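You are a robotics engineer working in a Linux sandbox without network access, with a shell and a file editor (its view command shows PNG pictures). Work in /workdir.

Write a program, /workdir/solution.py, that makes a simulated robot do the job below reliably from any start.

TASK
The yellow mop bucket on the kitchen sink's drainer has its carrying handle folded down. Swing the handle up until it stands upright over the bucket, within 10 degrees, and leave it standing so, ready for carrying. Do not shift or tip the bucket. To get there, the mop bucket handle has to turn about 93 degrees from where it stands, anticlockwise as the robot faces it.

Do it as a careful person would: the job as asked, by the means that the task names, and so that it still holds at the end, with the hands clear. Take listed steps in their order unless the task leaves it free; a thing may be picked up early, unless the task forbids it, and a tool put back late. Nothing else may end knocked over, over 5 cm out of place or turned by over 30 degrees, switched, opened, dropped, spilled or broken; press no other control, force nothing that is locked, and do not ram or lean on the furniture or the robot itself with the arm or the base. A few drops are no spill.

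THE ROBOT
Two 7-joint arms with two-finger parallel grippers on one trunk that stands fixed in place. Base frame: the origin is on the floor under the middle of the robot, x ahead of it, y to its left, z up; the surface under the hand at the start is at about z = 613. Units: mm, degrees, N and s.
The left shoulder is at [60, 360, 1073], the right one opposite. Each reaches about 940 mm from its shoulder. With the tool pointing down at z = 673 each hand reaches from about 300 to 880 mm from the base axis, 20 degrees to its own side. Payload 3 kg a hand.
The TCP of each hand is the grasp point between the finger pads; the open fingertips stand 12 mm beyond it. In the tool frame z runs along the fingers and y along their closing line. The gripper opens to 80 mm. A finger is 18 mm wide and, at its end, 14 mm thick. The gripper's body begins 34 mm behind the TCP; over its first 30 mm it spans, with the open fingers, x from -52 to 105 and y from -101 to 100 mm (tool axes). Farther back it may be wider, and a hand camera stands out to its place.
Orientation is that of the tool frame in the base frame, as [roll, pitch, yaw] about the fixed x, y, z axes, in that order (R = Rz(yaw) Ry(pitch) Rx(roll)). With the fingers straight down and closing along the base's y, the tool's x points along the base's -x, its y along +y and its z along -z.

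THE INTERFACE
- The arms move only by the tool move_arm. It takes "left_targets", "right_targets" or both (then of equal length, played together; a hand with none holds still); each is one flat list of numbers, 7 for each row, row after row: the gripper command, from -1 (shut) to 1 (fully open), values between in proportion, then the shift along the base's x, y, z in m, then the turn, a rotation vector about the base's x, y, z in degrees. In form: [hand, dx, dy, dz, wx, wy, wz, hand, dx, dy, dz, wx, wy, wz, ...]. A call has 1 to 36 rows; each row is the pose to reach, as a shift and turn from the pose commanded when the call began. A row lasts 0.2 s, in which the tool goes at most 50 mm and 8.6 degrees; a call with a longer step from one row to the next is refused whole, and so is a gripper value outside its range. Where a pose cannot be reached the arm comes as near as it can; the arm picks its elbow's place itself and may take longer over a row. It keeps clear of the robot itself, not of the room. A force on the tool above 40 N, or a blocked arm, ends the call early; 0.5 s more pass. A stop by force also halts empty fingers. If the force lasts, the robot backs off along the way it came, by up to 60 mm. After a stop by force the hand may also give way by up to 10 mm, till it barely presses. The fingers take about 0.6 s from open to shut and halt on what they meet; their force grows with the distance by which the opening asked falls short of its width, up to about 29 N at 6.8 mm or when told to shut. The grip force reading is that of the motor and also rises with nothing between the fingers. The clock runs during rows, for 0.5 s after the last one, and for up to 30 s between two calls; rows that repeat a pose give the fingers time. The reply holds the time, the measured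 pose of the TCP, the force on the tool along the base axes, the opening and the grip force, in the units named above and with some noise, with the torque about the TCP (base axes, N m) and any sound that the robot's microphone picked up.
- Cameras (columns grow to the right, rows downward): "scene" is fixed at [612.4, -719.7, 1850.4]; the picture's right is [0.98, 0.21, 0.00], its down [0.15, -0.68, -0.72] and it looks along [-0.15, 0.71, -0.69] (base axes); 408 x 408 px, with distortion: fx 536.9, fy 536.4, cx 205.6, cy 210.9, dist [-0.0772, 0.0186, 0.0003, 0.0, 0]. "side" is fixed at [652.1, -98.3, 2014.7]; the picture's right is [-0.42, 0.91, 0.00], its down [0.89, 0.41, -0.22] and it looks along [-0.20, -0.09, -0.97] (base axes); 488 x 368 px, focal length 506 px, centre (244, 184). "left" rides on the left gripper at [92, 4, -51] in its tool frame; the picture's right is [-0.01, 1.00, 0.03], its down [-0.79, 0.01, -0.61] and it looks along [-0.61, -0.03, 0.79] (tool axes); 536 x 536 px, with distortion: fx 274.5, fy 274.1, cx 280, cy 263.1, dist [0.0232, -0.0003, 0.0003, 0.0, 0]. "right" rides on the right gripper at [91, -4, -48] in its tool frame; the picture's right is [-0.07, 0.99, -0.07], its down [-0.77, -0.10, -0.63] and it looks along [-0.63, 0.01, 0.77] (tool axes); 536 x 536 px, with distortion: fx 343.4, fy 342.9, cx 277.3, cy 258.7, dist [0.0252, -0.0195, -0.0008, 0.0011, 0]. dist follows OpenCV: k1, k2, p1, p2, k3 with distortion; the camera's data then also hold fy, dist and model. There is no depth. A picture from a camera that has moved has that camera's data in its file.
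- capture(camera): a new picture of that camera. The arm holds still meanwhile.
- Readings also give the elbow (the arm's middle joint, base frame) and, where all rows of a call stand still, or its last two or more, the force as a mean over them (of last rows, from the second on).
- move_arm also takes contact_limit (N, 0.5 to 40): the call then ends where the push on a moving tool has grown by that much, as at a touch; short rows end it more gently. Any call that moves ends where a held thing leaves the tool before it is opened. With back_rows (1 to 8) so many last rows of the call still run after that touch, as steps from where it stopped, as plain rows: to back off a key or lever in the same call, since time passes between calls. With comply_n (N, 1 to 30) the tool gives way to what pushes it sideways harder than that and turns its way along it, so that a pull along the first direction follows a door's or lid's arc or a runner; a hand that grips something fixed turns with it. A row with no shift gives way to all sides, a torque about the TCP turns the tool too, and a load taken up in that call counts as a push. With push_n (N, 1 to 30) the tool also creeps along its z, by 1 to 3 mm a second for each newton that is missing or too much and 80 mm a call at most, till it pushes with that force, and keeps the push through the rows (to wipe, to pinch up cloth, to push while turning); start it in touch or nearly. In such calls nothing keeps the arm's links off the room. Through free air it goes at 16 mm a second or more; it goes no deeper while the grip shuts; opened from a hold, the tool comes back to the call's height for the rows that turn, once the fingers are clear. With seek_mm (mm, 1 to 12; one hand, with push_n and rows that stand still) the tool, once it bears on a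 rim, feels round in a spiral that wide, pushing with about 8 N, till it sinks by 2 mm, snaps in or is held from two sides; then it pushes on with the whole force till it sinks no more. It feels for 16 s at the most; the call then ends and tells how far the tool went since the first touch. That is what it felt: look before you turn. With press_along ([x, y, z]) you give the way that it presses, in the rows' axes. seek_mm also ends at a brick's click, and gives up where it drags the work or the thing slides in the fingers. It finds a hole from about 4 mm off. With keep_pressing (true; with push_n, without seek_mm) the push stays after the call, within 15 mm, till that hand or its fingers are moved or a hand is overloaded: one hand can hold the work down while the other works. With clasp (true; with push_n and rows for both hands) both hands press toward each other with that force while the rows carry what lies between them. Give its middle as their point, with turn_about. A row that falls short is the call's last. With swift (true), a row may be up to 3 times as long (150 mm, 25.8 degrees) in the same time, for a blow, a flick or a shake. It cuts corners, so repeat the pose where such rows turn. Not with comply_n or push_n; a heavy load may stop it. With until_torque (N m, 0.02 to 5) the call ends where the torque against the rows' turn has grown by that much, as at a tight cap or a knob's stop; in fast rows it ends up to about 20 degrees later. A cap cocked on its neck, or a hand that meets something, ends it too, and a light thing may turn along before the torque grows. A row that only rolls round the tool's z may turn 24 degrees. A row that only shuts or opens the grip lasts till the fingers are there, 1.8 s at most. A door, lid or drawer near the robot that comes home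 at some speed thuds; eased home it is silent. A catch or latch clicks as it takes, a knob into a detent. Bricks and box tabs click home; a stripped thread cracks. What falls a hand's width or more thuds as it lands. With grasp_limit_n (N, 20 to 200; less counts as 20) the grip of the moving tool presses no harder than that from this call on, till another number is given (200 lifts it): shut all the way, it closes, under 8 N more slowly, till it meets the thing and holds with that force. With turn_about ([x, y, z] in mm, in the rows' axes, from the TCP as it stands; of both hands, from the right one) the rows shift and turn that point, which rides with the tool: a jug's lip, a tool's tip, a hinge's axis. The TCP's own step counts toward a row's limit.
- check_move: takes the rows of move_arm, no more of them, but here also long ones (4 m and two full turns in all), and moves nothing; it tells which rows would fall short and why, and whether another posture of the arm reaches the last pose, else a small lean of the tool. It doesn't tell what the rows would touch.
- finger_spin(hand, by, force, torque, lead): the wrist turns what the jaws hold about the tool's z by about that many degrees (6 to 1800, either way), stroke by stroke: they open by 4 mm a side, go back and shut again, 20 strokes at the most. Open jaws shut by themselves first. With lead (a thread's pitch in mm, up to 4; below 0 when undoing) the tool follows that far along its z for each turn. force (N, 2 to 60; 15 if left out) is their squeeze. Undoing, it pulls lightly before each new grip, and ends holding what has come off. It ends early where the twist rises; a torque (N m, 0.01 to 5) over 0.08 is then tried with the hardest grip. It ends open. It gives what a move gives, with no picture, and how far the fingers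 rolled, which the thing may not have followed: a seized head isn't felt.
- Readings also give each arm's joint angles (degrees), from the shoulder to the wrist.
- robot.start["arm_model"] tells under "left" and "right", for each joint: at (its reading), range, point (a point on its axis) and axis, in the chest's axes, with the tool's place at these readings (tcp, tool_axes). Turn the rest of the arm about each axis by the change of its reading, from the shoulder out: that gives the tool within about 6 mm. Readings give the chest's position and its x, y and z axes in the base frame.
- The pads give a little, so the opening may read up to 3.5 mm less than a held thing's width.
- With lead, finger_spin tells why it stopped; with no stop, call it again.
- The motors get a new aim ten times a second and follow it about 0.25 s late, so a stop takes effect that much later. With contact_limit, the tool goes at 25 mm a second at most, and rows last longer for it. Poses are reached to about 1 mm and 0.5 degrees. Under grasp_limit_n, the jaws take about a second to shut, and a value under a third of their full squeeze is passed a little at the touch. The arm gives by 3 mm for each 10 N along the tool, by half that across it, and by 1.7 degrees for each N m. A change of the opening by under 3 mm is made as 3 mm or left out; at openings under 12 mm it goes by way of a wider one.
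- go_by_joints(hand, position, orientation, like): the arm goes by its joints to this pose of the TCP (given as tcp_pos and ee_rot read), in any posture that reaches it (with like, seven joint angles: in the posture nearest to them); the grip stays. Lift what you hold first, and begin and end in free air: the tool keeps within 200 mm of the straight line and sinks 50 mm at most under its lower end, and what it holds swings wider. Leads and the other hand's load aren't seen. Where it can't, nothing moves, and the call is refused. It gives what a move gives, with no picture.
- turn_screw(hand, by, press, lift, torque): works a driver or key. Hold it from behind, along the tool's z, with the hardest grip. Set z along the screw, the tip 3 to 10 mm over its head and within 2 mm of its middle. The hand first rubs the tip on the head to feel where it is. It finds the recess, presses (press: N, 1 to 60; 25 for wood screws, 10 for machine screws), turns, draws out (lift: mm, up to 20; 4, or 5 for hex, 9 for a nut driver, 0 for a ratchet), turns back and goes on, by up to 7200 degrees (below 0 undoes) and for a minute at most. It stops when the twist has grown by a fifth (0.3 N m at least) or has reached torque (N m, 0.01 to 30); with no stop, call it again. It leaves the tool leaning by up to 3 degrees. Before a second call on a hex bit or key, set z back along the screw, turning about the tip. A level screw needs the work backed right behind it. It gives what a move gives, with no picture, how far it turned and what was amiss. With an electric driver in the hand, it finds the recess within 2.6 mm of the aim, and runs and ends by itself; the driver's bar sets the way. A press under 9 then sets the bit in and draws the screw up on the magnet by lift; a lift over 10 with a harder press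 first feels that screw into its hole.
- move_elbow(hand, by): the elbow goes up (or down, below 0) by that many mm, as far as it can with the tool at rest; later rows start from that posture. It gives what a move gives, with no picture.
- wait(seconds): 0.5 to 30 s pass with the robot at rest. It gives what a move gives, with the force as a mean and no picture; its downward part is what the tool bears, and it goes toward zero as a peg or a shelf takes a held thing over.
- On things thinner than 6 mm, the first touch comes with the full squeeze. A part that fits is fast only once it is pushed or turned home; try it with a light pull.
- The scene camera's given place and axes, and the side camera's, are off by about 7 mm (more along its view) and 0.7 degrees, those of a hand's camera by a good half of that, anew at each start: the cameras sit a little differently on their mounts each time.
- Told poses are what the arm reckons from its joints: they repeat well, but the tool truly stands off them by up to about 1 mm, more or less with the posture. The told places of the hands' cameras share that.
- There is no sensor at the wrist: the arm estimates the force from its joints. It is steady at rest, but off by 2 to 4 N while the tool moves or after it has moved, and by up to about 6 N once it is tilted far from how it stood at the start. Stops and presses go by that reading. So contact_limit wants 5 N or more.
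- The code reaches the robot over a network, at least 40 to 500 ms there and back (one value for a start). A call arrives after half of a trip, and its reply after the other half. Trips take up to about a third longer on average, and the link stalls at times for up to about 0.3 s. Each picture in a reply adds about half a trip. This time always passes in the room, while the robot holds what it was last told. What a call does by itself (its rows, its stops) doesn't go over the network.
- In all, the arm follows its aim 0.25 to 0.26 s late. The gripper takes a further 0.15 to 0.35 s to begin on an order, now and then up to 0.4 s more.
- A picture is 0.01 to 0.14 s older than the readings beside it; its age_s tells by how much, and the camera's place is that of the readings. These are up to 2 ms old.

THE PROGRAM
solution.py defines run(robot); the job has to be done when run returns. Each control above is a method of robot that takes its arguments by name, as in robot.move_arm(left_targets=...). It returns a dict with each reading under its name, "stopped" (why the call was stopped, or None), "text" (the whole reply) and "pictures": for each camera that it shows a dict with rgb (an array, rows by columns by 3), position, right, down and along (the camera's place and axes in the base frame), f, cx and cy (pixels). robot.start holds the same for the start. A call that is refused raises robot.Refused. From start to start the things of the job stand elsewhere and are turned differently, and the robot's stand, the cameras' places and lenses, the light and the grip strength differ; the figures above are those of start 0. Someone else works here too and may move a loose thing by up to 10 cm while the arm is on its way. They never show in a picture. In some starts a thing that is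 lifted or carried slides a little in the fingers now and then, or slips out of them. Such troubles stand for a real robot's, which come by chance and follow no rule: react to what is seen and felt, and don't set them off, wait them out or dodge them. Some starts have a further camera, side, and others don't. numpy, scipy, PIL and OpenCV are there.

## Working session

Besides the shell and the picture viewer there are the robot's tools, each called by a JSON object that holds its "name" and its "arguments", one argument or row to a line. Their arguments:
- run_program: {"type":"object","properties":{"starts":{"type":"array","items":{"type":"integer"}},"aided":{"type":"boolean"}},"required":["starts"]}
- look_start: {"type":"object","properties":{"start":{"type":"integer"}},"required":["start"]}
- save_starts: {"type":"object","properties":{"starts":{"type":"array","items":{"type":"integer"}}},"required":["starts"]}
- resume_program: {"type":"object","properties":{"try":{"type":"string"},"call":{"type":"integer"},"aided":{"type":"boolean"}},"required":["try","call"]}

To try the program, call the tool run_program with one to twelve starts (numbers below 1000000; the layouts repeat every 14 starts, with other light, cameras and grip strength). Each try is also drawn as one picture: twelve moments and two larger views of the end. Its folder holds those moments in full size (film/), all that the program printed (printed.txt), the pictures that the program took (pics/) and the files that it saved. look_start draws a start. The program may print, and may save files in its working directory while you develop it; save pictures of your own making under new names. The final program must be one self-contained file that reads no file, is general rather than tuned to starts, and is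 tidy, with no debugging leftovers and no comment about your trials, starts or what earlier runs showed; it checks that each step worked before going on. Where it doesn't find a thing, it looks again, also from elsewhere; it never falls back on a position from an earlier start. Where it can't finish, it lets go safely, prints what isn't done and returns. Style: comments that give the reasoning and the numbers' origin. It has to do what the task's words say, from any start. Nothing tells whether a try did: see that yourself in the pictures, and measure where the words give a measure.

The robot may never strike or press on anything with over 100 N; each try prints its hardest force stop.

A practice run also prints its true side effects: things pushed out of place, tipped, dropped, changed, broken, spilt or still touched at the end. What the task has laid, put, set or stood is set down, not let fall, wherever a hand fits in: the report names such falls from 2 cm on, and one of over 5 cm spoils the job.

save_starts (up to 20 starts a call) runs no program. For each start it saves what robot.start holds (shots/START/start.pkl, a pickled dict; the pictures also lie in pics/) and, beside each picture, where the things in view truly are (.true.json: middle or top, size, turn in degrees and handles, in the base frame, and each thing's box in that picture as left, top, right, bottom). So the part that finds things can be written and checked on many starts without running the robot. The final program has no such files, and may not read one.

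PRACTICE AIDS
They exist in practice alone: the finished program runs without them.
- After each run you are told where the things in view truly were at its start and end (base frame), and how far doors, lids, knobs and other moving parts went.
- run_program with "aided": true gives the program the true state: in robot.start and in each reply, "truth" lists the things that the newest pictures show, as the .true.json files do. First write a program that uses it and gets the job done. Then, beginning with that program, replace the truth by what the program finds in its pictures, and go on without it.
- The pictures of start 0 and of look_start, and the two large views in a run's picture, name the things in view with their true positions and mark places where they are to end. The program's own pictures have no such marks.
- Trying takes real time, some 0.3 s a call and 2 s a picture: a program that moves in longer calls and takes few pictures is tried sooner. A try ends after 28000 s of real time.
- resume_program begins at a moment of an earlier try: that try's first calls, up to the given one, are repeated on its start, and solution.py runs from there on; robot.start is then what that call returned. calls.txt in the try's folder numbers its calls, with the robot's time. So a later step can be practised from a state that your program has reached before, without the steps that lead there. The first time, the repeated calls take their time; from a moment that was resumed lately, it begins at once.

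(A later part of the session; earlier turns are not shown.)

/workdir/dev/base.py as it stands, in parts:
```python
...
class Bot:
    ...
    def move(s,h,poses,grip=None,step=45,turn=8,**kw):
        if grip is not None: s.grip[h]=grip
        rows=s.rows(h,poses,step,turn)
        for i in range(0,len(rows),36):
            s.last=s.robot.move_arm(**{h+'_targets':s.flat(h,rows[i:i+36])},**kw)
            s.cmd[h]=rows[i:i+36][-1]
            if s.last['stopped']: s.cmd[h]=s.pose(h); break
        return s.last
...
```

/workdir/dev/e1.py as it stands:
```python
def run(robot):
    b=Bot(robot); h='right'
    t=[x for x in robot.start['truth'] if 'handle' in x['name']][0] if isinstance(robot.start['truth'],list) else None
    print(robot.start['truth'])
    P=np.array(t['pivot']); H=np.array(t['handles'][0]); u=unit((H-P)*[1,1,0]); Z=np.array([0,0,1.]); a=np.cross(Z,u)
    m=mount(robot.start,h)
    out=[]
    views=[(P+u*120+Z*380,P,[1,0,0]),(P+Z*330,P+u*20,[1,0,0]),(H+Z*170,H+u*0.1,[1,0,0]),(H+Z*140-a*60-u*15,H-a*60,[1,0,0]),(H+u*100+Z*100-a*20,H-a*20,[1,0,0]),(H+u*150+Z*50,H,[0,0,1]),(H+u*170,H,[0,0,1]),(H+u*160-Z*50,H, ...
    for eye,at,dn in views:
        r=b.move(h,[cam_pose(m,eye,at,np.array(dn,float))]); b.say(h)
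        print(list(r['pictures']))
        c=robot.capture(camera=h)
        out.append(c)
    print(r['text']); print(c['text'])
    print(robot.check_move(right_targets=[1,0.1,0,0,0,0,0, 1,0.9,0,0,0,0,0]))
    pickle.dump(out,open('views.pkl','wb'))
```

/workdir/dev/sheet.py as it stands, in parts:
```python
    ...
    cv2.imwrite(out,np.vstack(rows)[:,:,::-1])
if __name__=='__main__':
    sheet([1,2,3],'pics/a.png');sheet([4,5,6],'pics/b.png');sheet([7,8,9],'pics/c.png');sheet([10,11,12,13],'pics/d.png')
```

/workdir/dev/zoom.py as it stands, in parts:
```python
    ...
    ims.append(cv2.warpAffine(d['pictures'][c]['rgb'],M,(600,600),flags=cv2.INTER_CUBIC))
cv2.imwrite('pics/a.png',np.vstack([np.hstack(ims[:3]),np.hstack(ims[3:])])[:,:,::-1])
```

```bash
cd /workdir && cat > dev/grid.py <<'E'
import sys,glob,numpy as np,cv2
def grid(ims,out,cols=4,size=None):
    if size: ims=[cv2.resize(i,(size,int(size*i.shape[0]/i.shape[1])),interpolation=cv2.INTER_AREA if size<i.shape[1] else cv2.INTER_CUBIC) for i in ims]
    h=max(i.shape[0] for i in ims); w=max(i.shape[1] for i in ims)
    rows=-(-len(ims)//cols); G=np.zeros((rows*h,cols*w,3),np.uint8)
    for k,i in enumerate(ims): G[k//cols*h:k//cols*h+i.shape[0],k%cols*w:k%cols*w+i.shape[1]]=i
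    cv2.imwrite(out,G)
if __name__=='__main__':
    cols,size=int(sys.argv[1]),int(sys.argv[2]); ims=[]
    for f in sys.argv[3:]:
        i=cv2.imread(f); cv2.putText(i,'/'.join(f.split('/')[-3::2]),(4,16),0,0.55,(0,255,0),1); ims.append(i)
    grid(ims,'pics/a.png',cols,size)
E
sed -i "s/if s.last\['stopped'\]: s.cmd\[h\]=s.pose(h); break/if s.last['stopped'] or np.linalg.norm(s.pose(h)[0]-s.cmd[h][0])>6: print('short',s.pose(h)[0]-s.cmd[h][0]); s.cmd[h]=s.pose(h); break/" dev/base.py
python3 - <<'E'
import re
s=open('/workdir/dev/e1.py').read()
s=re.sub(r"    views=.*\n","    views=[(P+u*200+Z*300,P+u*20,[1,0,0]),(H+Z*170,H-u*30,[1,0,0]),(H+Z*130,H-u*10,[1,0,0]),(H+Z*140-a*60-u*15,H-a*60-u*20,[1,0,0]),(H+u*100+Z*100-a*20,H-a*20,[1,0,0]),(H+u*140+Z*50,H,[0,0,1]),(H+u*150,H,[0,0,1]),(H+u*140-Z*50,H,[0,0,1]),(H+u*170+Z*50,H,[0,0,1]),(P+u*200+Z*300,P,[1,0,0])]\n",s)
s=s.replace("    print(r['text']); print(c['text'])\n","").replace("        print(list(r['pictures']))\n","").replace("    print(robot.start['truth'])\n","")
s=re.sub(r"    print\(robot.check.*\n","",s)
open('/workdir/dev/e1.py','w').write(s)
E
cat dev/base.py dev/e1.py > solution.py
```

```text
(no output)
```

{"name": "run_program", "arguments": {
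  "starts": [2],
  "aided": true
}}

```text
start 2: the program ran to its end; ended at 20 s after 20 calls; force stops 2, the hardest at 62 N; side effects: bucket was pushed out of place; picture: runs/003_start2/film.png
truly, at the start (base frame, mm): mop bucket handle middle [500.0, -152.0, 1136.0], turned to 93.0 degrees (shut 93.0, open -93.0)
truly, at the end (base frame, mm): mop bucket handle middle [458.0, -101.0, 1136.0], turned to 93.0 degrees (shut 93.0, open -93.0); mop bucket middle [548.0, -118.0, 1041.0], turned -101.0 degrees
truly, parts that move: mop bucket handle turns from 93 (shut) to -93 (open) degrees: 93 at the start, 93 to 93 on the way, 93 at the end
 t 1.8 [475.1, -129.5, 1381.8] [-176.4, -5.1, 179.8] err [-0.6 -0.   0. ] F [-2.3, -0.5, 0.5] M [0.08, -0.24, -0.03] w 79.9 0.2 q [4.7, -1.2, 24.2, 71.5, -0.2, 115.9, 28.8] None
 t 3.7 [507.3, -137.1, 1219.9] [178.8, -26.0, 179.5] err [ 0.  -0.4 -0.2] F [-0.8, -1.2, 0.2] M [0.08, -0.12, -0.04] w 79.9 0.0 q [2.1, 5.6, 20.6, 88.0, 9.8, 110.0, 25.3] None
short [ 3.0009393  -1.39815161 17.7196786 ]
 t 5.3 [502.0, -136.6, 1192.9] [179.8, -30.6, 179.2] err [0. 0. 0.] F [-1.2, -0.2, 5.3] M [-0.29, -0.14, 0.1] w 79.9 0.1 q [2.5, 7.6, 20.5, 89.8, 10.3, 110.9, 25.6] stopped in row 2 (right hand): the force on the tool passed its limit at 62 N (the readings are from after the stop); the commanded pose is now the measured one
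 t 6.7 [520.3, -79.7, 1183.2] [177.4, -33.7, 179.8] err [-1.3 -1.2 -0.2] F [-0.7, -0.5, 6.4] M [-0.46, -0.24, 0.28] w 79.9 0.0 q [6.1, 17.5, 22.3, 79.5, 12.5, 112.5, 31.9] None
 t 8.8 [450.2, -103.4, 1194.7] [-172.7, 8.0, -178.1] err [-0.  -1.  -0.8] F [-0.1, -0.4, 0.6] M [0.03, 0.1, -0.08] w 79.9 0.2 q [8.5, -20.9, 24.7, 121.5, -1.9, 74.4, 31.1] None
short [-1.0282906   1.52813492  6.58272906]
 t 10.6 [412.8, -125.0, 1198.4] [177.7, 35.2, 170.5] err [0. 0. 0.] F [-0.9, 2.8, 15.5] M [-0.65, 0.11, 0.03] w 79.6 0.0 q [8.7, -44.5, 27.1, 146.5, -3.7, 46.1, 44.1] None
short [ 3.92017345  1.4028937  20.21611738]
 t 12.1 [399.6, -121.6, 1195.4] [179.9, 47.1, 171.6] err [0. 0. 0.] F [-1.5, -0.5, 2.2] M [0.1, -0.07, -0.04] w 79.9 0.0 q [5.5, -51.8, 33.9, 153.0, -8.7, 37.5, 50.4] stopped in row 3 (right hand): the force on the tool passed its limit at 53 N (the readings are from after the stop); the commanded pose is now the measured one
 t 14.2 [387.5, -121.1, 1153.2] [175.6, 73.9, 168.1] err [ 0.9  0.1 -0.6] F [-1.0, -0.5, 0.2] M [-0.07, 0.0, -0.04] w 79.9 0.0 q [-7.8, -70.9, 56.2, 169.1, -14.8, 9.1, 71.9] None
 t 16.2 [384.1, -120.9, 1197.3] [176.4, 37.7, 169.2] err [ 0.3 -0.2 -0.2] F [-2.0, -2.0, -0.7] M [0.3, -0.24, 0.01] w 79.9 0.0 q [11.8, -49.8, 27.8, 150.2, -4.1, 46.2, 47.8] None
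 t 19.3 [477.5, -129.9, 1386.6] [-176.5, -2.8, 179.8] err [-0.8 -0.2  1. ] F [-2.4, -0.4, 0.8] M [0.11, -0.18, -0.08] w 79.9 0.2 q [49.6, -2.1, -19.1, 72.2, -2.5, 114.0, 29.7] None
```

```bash
cd /workdir && python3 dev/grid.py 3 620 $(ls runs/003_start2/pics/*right.png | sed -n '2,10p')
```

```text
(no output)
```

View /workdir/pics/a.png

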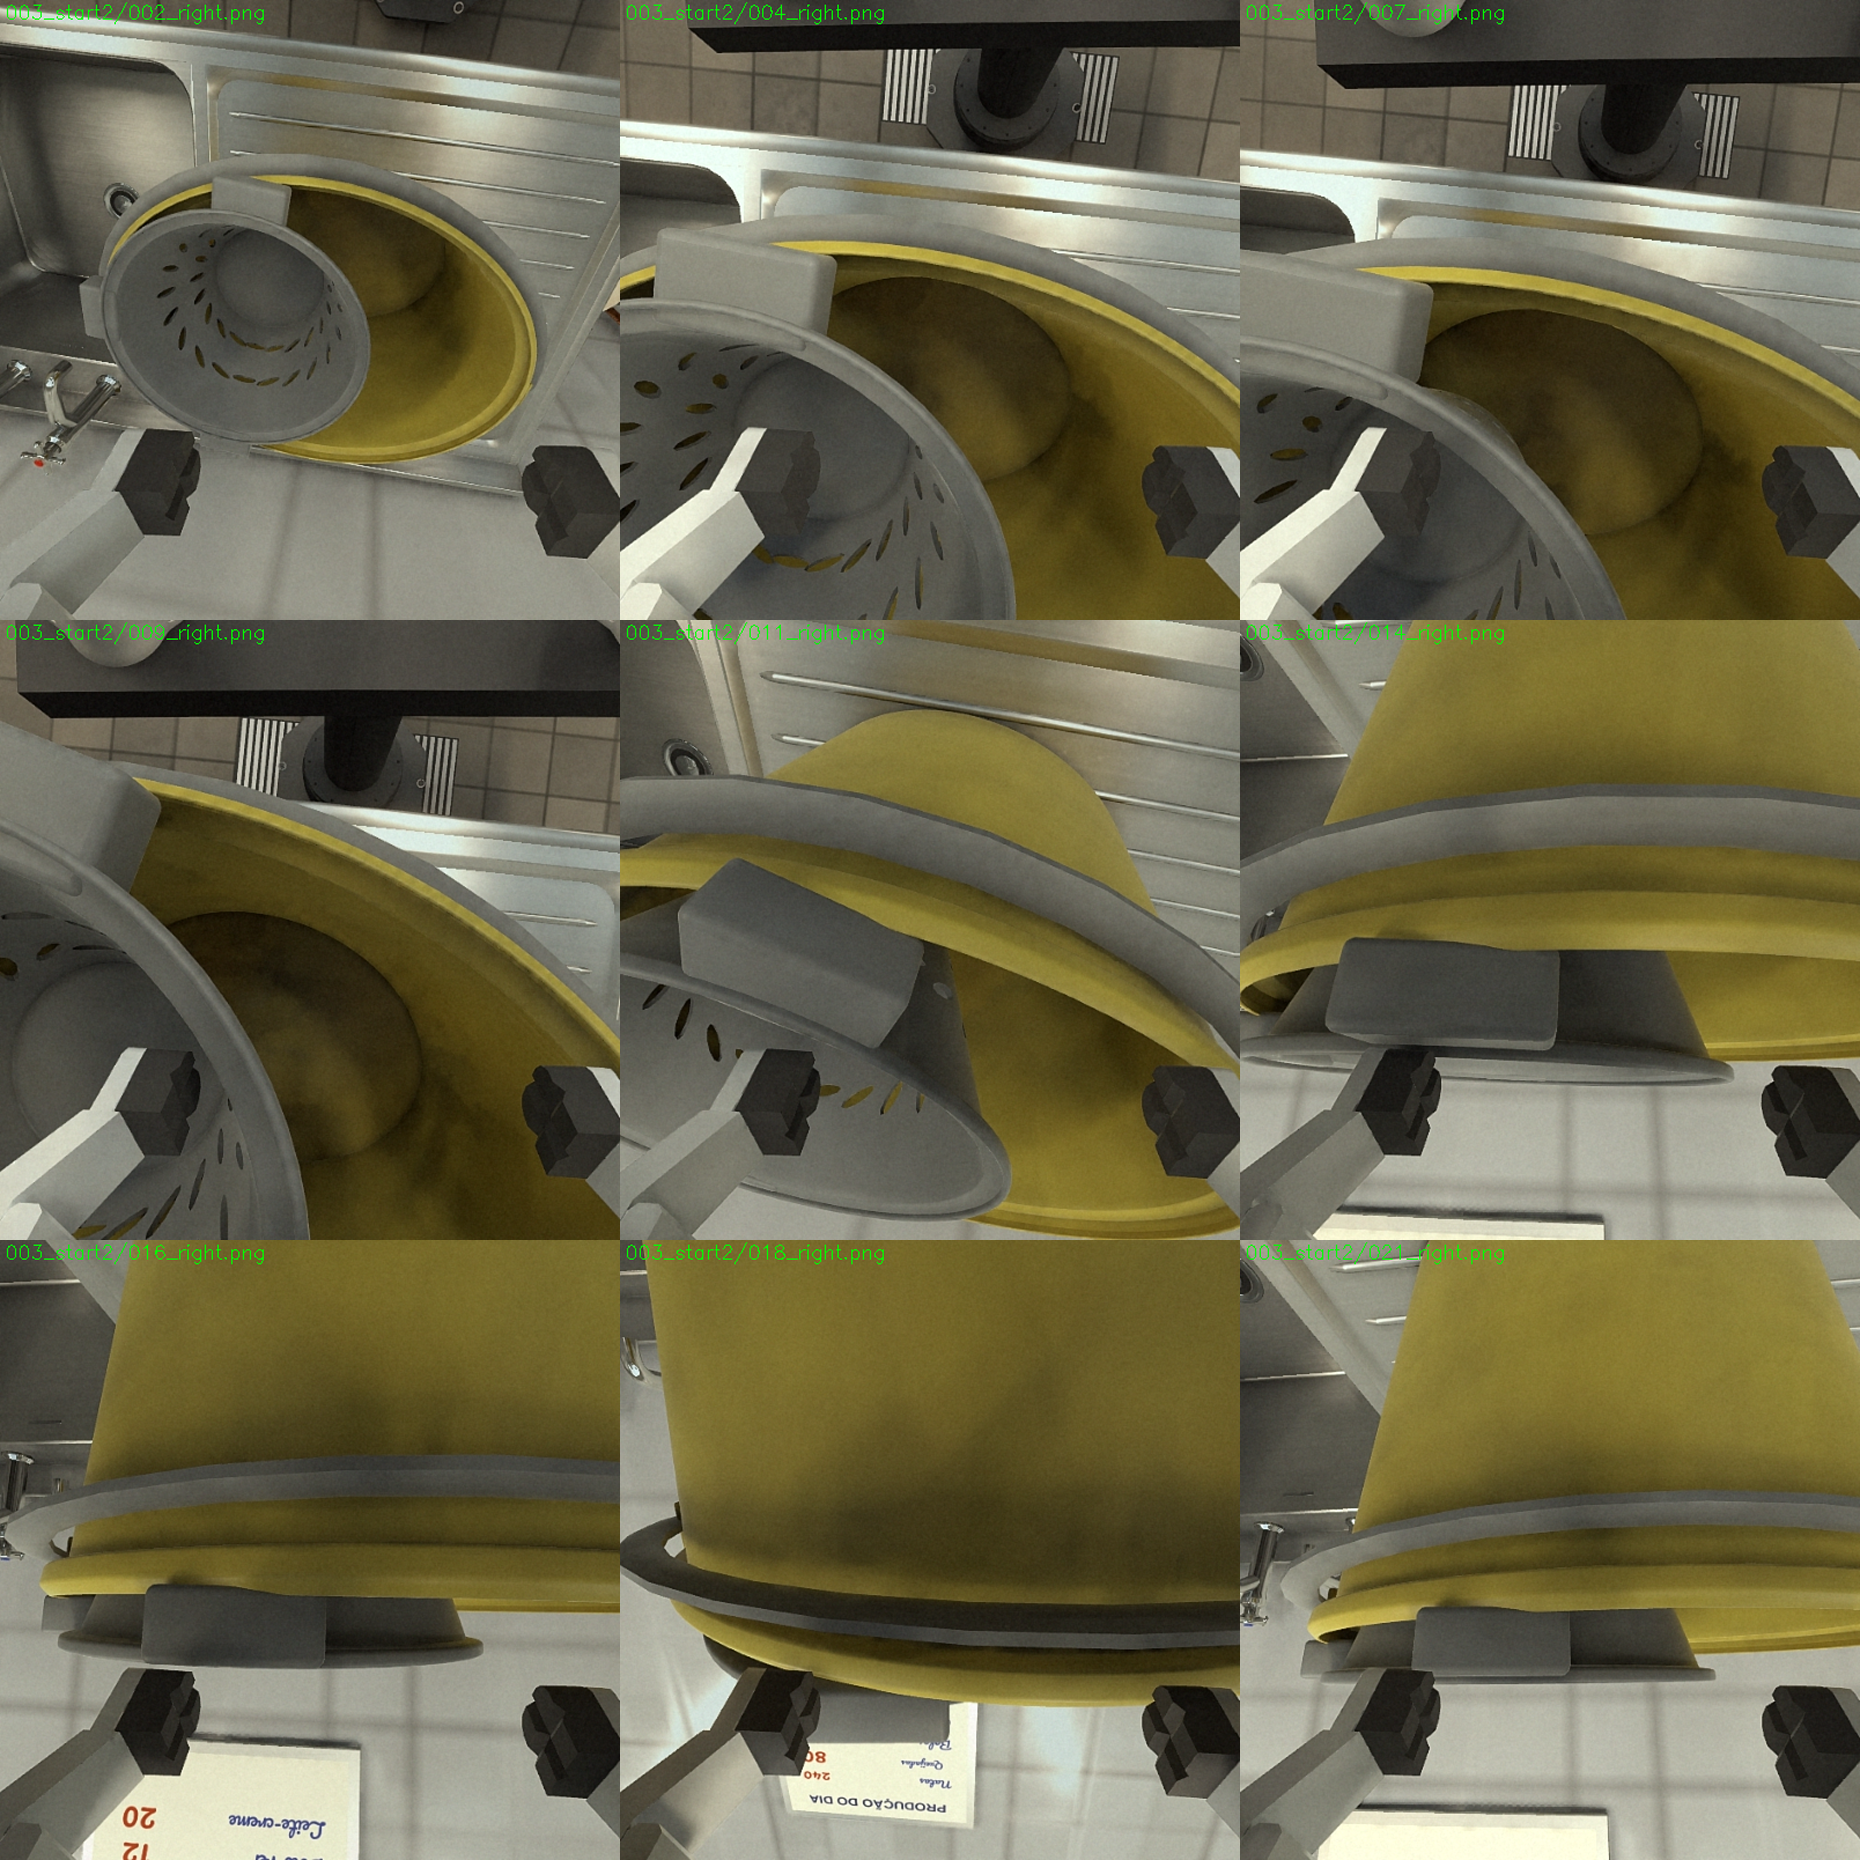

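View /workdir/runs/003_start2/film.png

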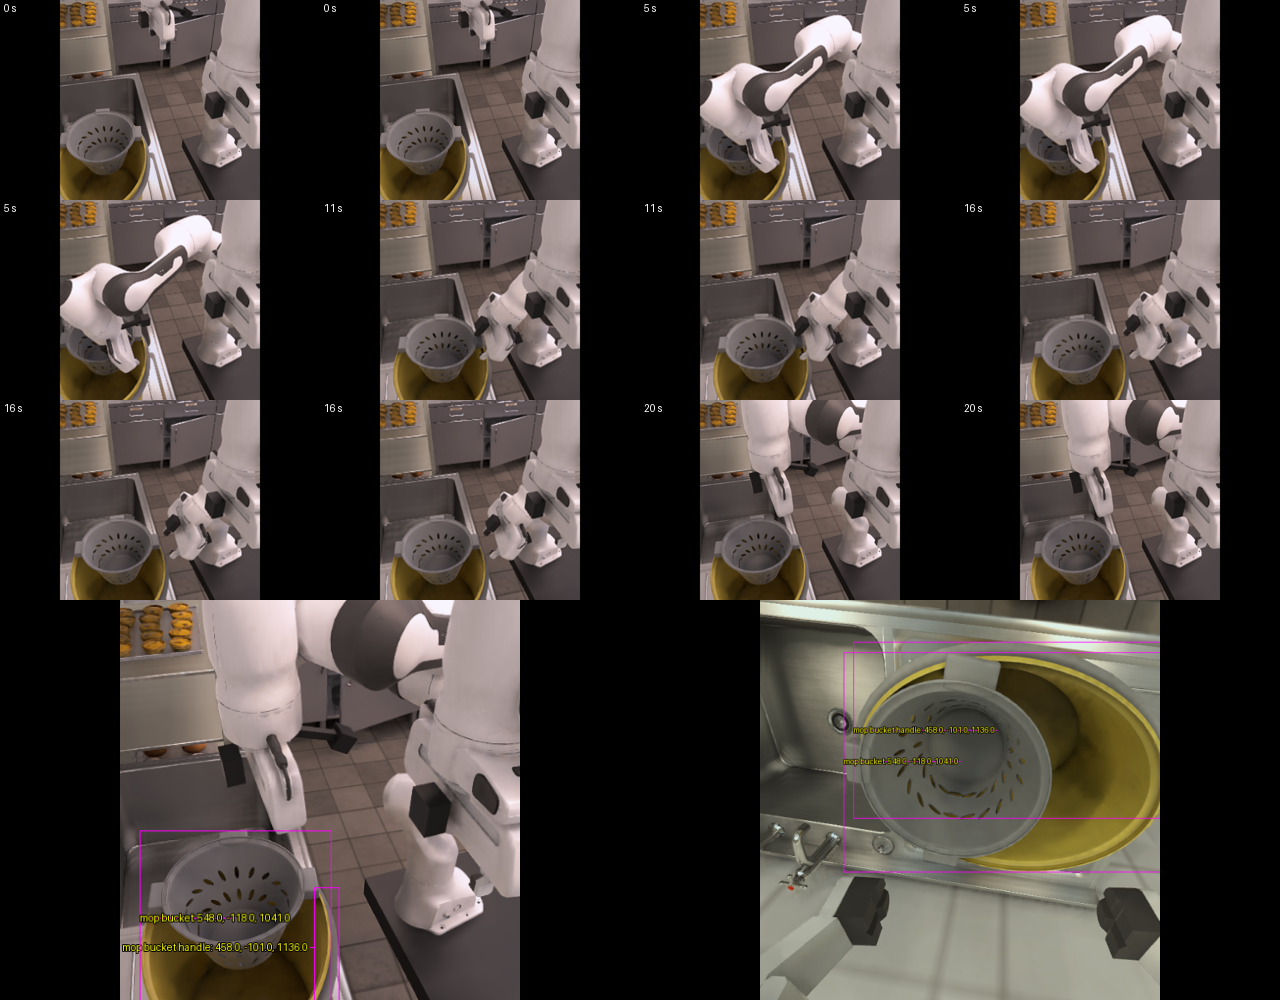

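```bash
cd /workdir && python3 -c "
import pickle
for r in ['002','003']:
  for v in pickle.load(open(f'runs/{r}_start2/views.pkl','rb')):
    print(r,v['pictures']['right']['position'],[(t['name'],t.get('pivot'),t.get('size'),t.get('foot_top_z')) for t in v['truth']])
print(v.keys())
"
```

```text
002 [ 411.6 -200.4 1510.7] [('mop bucket handle', [590.0, -169.0, 1141.0], None, None), ('mop bucket', None, [371.0, 270.0, 286.0], [898.0, 1185.0])]
002 [ 414.2 -201.2 1508.8] [('mop bucket handle', [590.0, -169.0, 1141.0], None, None), ('mop bucket', None, [371.0, 270.0, 286.0], [898.0, 1185.0])]
002 [ 277.  -174.2 1339.9] [('mop bucket handle', [590.0, -169.0, 1141.0], None, None), ('mop bucket', None, [371.0, 270.0, 286.0], [898.0, 1185.0])]
002 [ 301.2 -117.9 1313.8] [('mop bucket handle', [590.0, -169.0, 1141.0], None, None), ('mop bucket', None, [371.0, 270.0, 286.0], [898.0, 1185.0])]
002 [ 210.7 -145.2 1251.7] [('mop bucket handle', [590.0, -169.0, 1141.0], None, None), ('mop bucket', None, [371.0, 270.0, 286.0], [898.0, 1185.0])]
002 [ 180.  -149.1 1203.3] [('mop bucket handle', [590.0, -169.0, 1141.0], None, None), ('mop bucket', None, [371.0, 270.0, 286.0], [898.0, 1185.0])]
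002 [ 172.3 -147.7 1160. ] [('mop bucket handle', [590.0, -169.0, 1141.0], None, None), ('mop bucket', None, [371.0, 270.0, 286.0], [898.0, 1185.0])]
002 [ 191.  -151.6 1119.6] [('mop bucket handle', [590.0, -169.0, 1141.0], None, None), ('mop bucket', None, [371.0, 270.0, 286.0], [898.0, 1185.0])]
002 [ 161.2 -145.  1204.4] [('mop bucket handle', [590.0, -169.0, 1141.0], None, None), ('mop bucket', None, [371.0, 270.0, 286.0], [898.0, 1185.0])]
002 [ 306.8 -180.7 1547.2] [('mop bucket handle', [590.0, -169.0, 1141.0], None, None)]
003 [ 394.  -130.5 1439.9] [('mop bucket handle', [590.0, -169.0, 1141.0], None, None), ('mop bucket', None, [371.0, 270.0, 286.0], [898.0, 1185.0])]
003 [ 451.  -142.5 1304.1] [('mop bucket handle', [590.0, -169.0, 1141.0], None, None), ('mop bucket', None, [371.0, 270.0, 286.0], [898.0, 1185.0])]
003 [ 452.7 -141.  1281.3] [('mop bucket handle', [590.0, -169.0, 1141.0], None, None), ('mop bucket', None, [371.0, 270.0, 286.0], [898.0, 1185.0])]
003 [ 477.   -87.3 1273.5] [('mop bucket handle', [580.0, -141.0, 1141.0], None, None), ('mop bucket', None, [371.0, 270.0, 286.0], [898.0, 1185.0])]
003 [ 356.5 -104.3 1233.9] [('mop bucket handle', [564.0, -139.0, 1141.0], None, None), ('mop bucket', None, [371.0, 270.0, 286.0], [898.0, 1185.0])]
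003 [ 312.1 -115.4 1189.8] [('mop bucket handle', [538.0, -122.0, 1146.0], None, None), ('mop bucket', None, [371.0, 270.0, 286.0], [894.0, 1200.0])]
003 [ 303.4 -112.  1166.4] [('mop bucket handle', [548.0, -118.0, 1141.0], None, None), ('mop bucket', None, [371.0, 270.0, 286.0], [898.0, 1185.0])]
003 [ 314.4 -114.7 1083.6] [('mop bucket handle', [548.0, -118.0, 1141.0], None, None), ('mop bucket', None, [371.0, 270.0, 286.0], [898.0, 1185.0])]
003 [ 284.4 -110.2 1183.9] [('mop bucket handle', [548.0, -118.0, 1141.0], None, None), ('mop bucket', None, [371.0, 270.0, 286.0], [898.0, 1185.0])]
003 [ 395.  -129.4 1440.7] [('mop bucket handle', [548.0, -118.0, 1141.0], None, None), ('mop bucket', None, [371.0, 270.0, 286.0], [898.0, 1185.0])]
dict_keys(['stopped', 'text', 'taken', 'truth', 'pictures'])
```

```bash
cd /workdir && cat > dev/geo.py <<'E'
import numpy as np,cv2,pickle,json,sys
sys.path.insert(0,'dev')
from grid import grid
def proj(c,X):
    d=np.asarray(X,float)-c['position']; z=d@c['along']; x=d@c['right']/z; y=d@c['down']/z
    k1,k2,p1,p2,k3=c.get('dist',np.zeros(5)); r=x*x+y*y; g=1+r*(k1+r*(k2+r*k3))
    return np.stack([c['cx']+c['f']*(x*g+2*p1*x*y+p2*(r+2*x*x)),c['cy']+c.get('fy',c['f'])*(y*g+p1*(r+2*y*y)+2*p2*x*y)],-1)
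def frame(t):
    P=np.array(t['pivot']); H=np.array(t['handles'][0]); u=(H-P)*[1,1,0]; u/=np.linalg.norm(u); Z=np.array([0,0,1.]); a=np.cross(Z,u)
    return P,np.array([u,a,Z]).T,np.linalg.norm(H-P)/141.8
def ell(b,a,z,a0=0,t=np.linspace(0,2*np.pi,120)): return np.stack([b*np.cos(t),a0+a*np.sin(t),z+0*t],-1)
if __name__=='__main__':
    V=pickle.load(open('runs/002_start2/views.pkl','rb')); W=pickle.load(open('runs/003_start2/views.pkl','rb'))
    ims=[]
    for v in [V[0],W[0],V[3],V[4],V[6],V[7]]:
        c=v['pictures']['right']; P,F,s=frame(v['truth'][0])
        t=np.linspace(-np.pi/2,np.pi/2,60)
        ho=ell(150,194,0,0,t); ho[:,2]=-ho[:,0]*0.052
        hi=ell(134,180,0,0,t); hi[:,2]=-hi[:,0]*0.052
        cur=[ell(133,180,22),ell(108,108,44,70),ell(100,135,-243),ho,hi]
        px=[proj(c,P+s*q@F.T) for q in cur]; al=np.vstack(px); m=(al.min(0)+al.max(0))/2; k=620/np.ptp(al,axis=0).max()/1.08
        M=np.array([[k,0,310-k*m[0]],[0,k,310-k*m[1]]]); im=cv2.warpAffine(c['rgb'][:,:,::-1],M,(620,620),flags=cv2.INTER_CUBIC)
        for q,col in zip(px,[(0,0,255),(255,0,0),(0,255,0),(255,0,255),(255,255,0)]):
            for p in q: cv2.circle(im,tuple(np.round(M@[*p,1]).astype(int)),1,col,-1)
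        ims.append(im)
    grid(ims,'pics/a.png',3)
E
python3 dev/geo.py
```

```text
(no output)
```

View /workdir/pics/a.png

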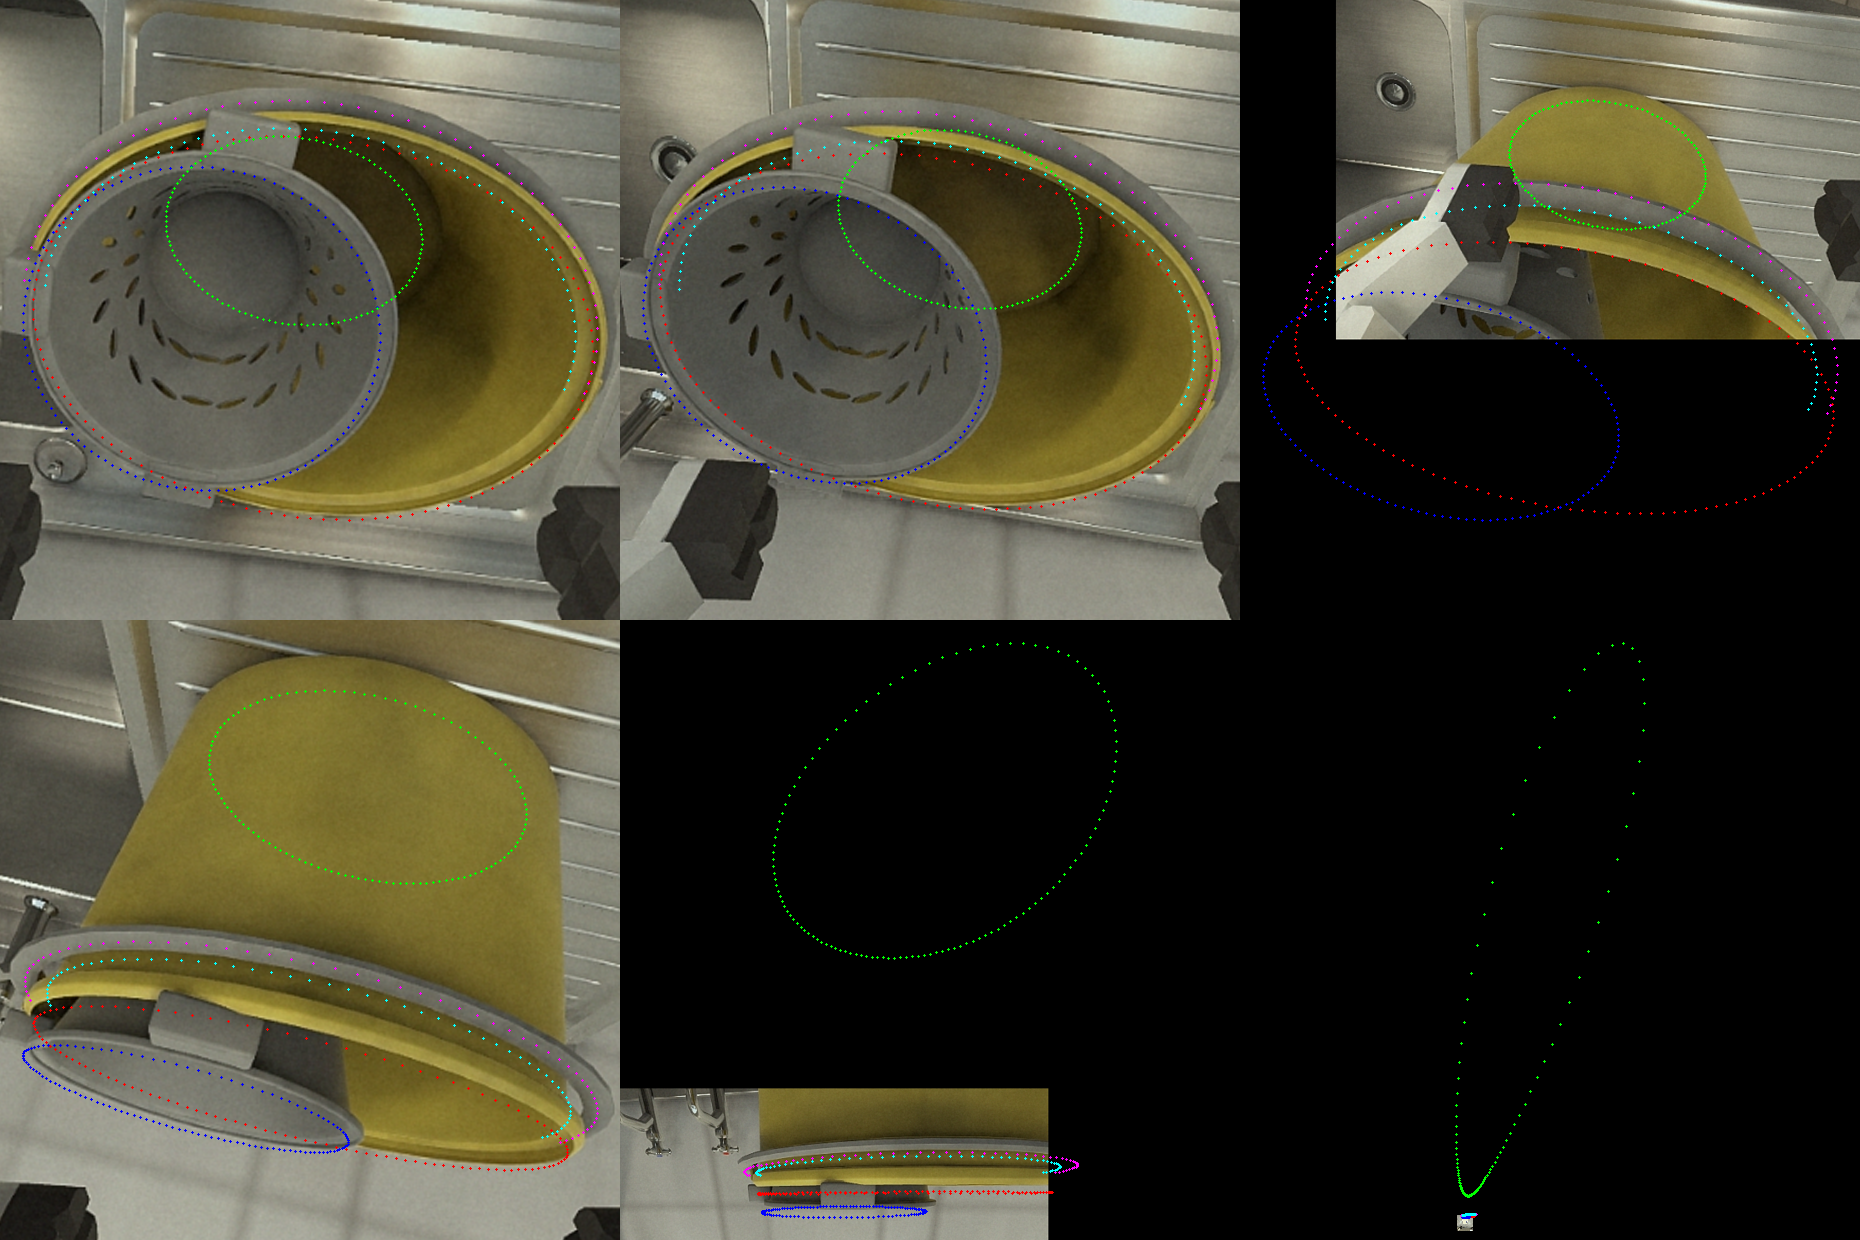

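```bash
cd /workdir && cat > dev/yel.py <<'E'
from geo import *
def yellowness(rgb):
    im=cv2.GaussianBlur(rgb.astype(np.float32),(0,0),0.7)+3
    sat=1-im.min(2)/im.max(2)
    g=im[(sat<0.35)&(im.max(2)>40)&(im.max(2)<245)]
    w=np.median(g/g.mean(1,keepdims=True),0); im=im/w
    r,g,b=im.transpose(2,0,1)
    return (np.minimum(r,g)-b)/(np.minimum(r,g)+4),g/r,w
ims=[]
for s,c in [(1,'left'),(11,'right'),(7,'scene'),(2,'right'),(6,'scene'),(7,'side'),(10,'left'),(13,'right'),(0,'right'),(6,'right'),(12,'left'),(2,'side')]:
    d=pickle.load(open(f'shots/{s}/start.pkl','rb')); y,h,w=yellowness(d['pictures'][c]['rgb'])
    print(s,c,w.round(2),np.percentile(y[y>0.4],[10,50,90]).round(2),np.percentile(h[y>0.4],[2,50,98]).round(2))
    ims.append(cv2.applyColorMap((np.clip(y,0,1)*255).astype(np.uint8),cv2.COLORMAP_JET))
grid(ims,'pics/a.png',4,380)
E
python3 dev/yel.py
```

```text
1 left [1.08 0.94 0.98] [0.52 0.61 0.72] [0.7  0.82 0.86]
11 right [1.14 0.95 0.92] [0.41 0.49 0.54] [0.64 0.73 0.79]
7 scene [1.13 0.94 0.94] [0.43 0.48 0.62] [0.55 0.8  0.85]
2 right [1.04 1.03 0.92] [0.45 0.56 0.64] [0.81 0.89 0.93]
6 scene [1.07 0.98 0.95] [0.43 0.51 0.64] [0.64 0.82 0.87]
7 side [1.11 0.97 0.93] [0.41 0.51 0.55] [0.68 0.75 0.81]
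10 left [1.04 1.02 0.94] [0.43 0.48 0.57] [0.55 0.87 0.89]
13 right [1.09 1.04 0.87] [0.46 0.54 0.62] [0.71 0.8  0.83]
0 right [1.13 1.   0.86] [0.53 0.62 0.75] [0.73 0.79 0.84]
6 right [1.01 0.98 1.01] [0.43 0.47 0.53] [0.78 0.85 0.87]
12 left [1.1  0.99 0.9 ] [0.42 0.51 0.57] [0.57 0.8  0.85]
2 side [1.11 0.98 0.91] [0.45 0.56 0.6 ] [0.81 0.85 0.9 ]
```

View /workdir/pics/a.png

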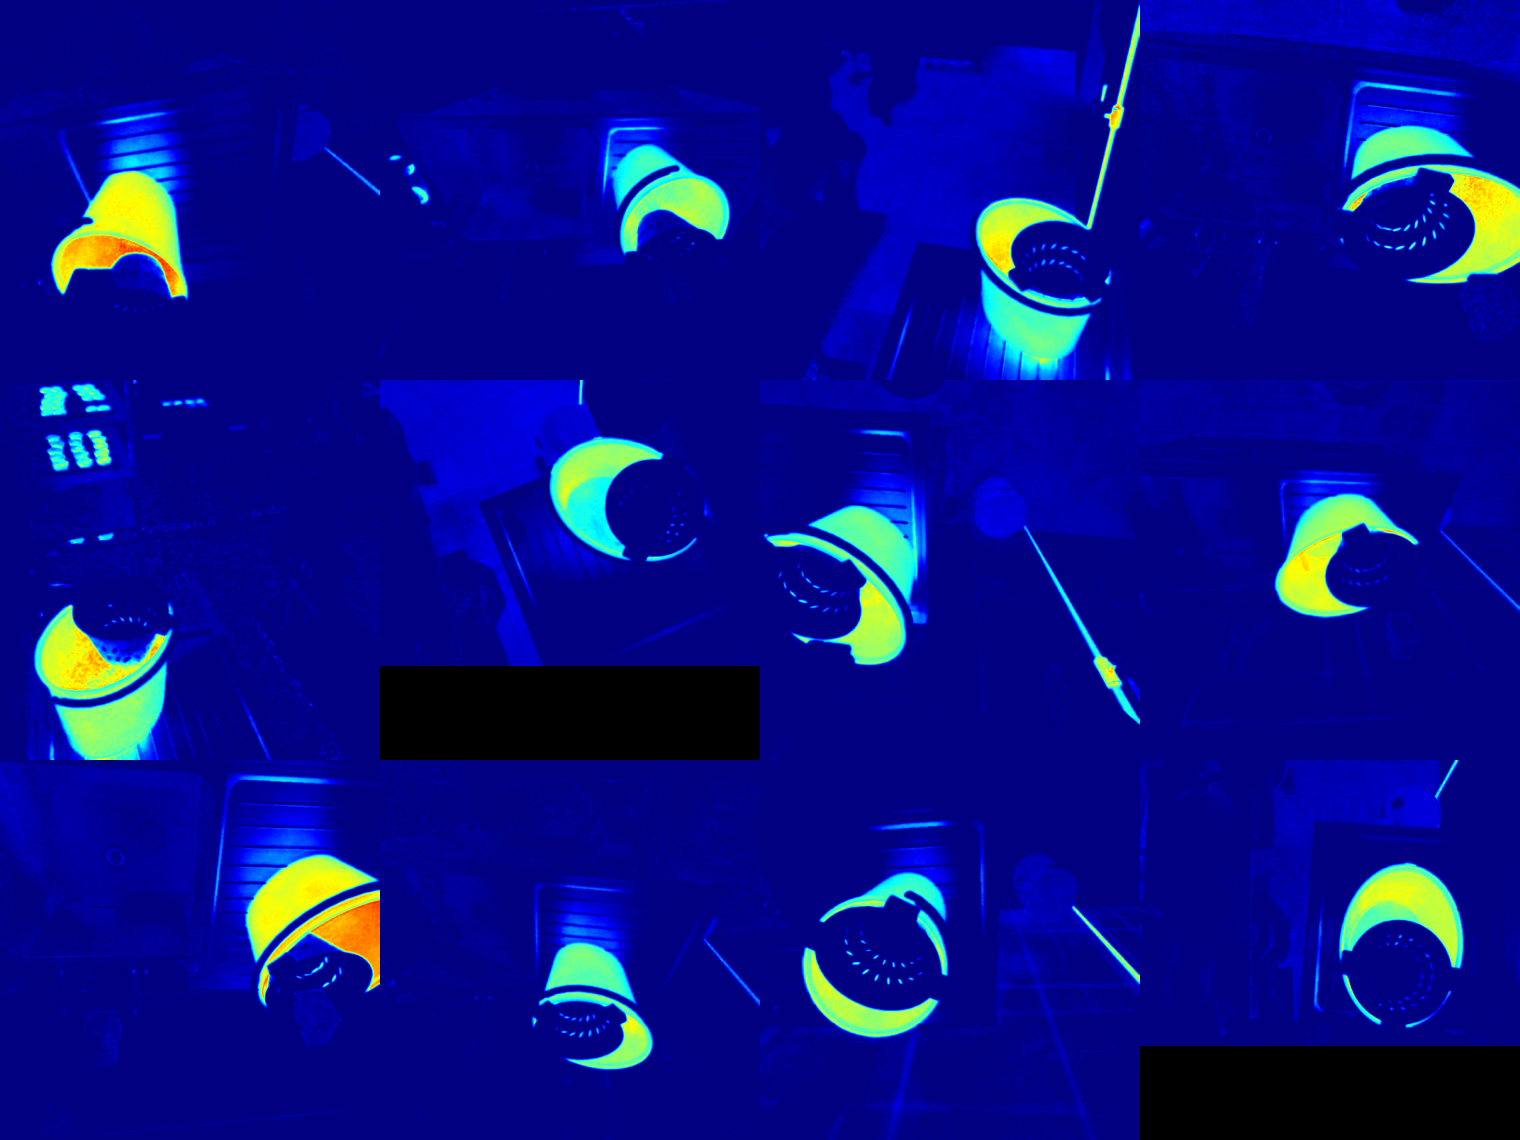

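{"name": "save_starts", "arguments": {
  "starts": [20,21,22,23,24,25,26,27,28,29,30,31,32,33,34,35,36,37,38,39]
}}

```text
shots/20: start.pkl, pics/000_scene.true.json, pics/000_right.true.json, pics/000_left.true.json, pics/000_side.true.json
shots/21: start.pkl, pics/000_scene.true.json, pics/000_right.true.json, pics/000_left.true.json, pics/000_side.true.json
shots/22: start.pkl, pics/000_scene.true.json, pics/000_right.true.json, pics/000_left.true.json, pics/000_side.true.json
shots/23: start.pkl, pics/000_scene.true.json, pics/000_right.true.json, pics/000_left.true.json, pics/000_side.true.json
shots/24: start.pkl, pics/000_scene.true.json, pics/000_right.true.json, pics/000_left.true.json, pics/000_side.true.json
shots/25: start.pkl, pics/000_scene.true.json, pics/000_right.true.json, pics/000_left.true.json, pics/000_side.true.json
shots/26: start.pkl, pics/000_scene.true.json, pics/000_right.true.json, pics/000_left.true.json, pics/000_side.true.json
shots/27: start.pkl, pics/000_scene.true.json, pics/000_right.true.json, pics/000_left.true.json, pics/000_side.true.json
shots/28: start.pkl, pics/000_scene.true.json, pics/000_right.true.json, pics/000_left.true.json, pics/000_side.true.json
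shots/29: start.pkl, pics/000_scene.true.json, pics/000_right.true.json, pics/000_left.true.json, pics/000_side.true.json
shots/30: start.pkl, pics/000_scene.true.json, pics/000_right.true.json, pics/000_left.true.json, pics/000_side.true.json
shots/31: start.pkl, pics/000_scene.true.json, pics/000_right.true.json, pics/000_left.true.json, pics/000_side.true.json
shots/32: start.pkl, pics/000_scene.true.json, pics/000_right.true.json, pics/000_left.true.json, pics/000_side.true.json
shots/33: start.pkl, pics/000_scene.true.json, pics/000_right.true.json, pics/000_left.true.json, pics/000_side.true.json
shots/34: start.pkl, pics/000_scene.true.json, pics/000_right.true.json, pics/000_left.true.json, pics/000_side.true.json
shots/35: start.pkl, pics/000_scene.true.json, pics/000_right.true.json, pics/000_left.true.json, pics/000_side.true.json
shots/36: start.pkl, pics/000_scene.true.json, pics/000_right.true.json, pics/000_left.true.json, pics/000_side.true.json
shots/37: start.pkl, pics/000_scene.true.json, pics/000_right.true.json, pics/000_left.true.json, pics/000_side.true.json
shots/38: start.pkl, pics/000_scene.true.json, pics/000_right.true.json, pics/000_left.true.json, pics/000_side.true.json
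shots/39: start.pkl, pics/000_scene.true.json, pics/000_right.true.json, pics/000_left.true.json, pics/000_side.true.json
```

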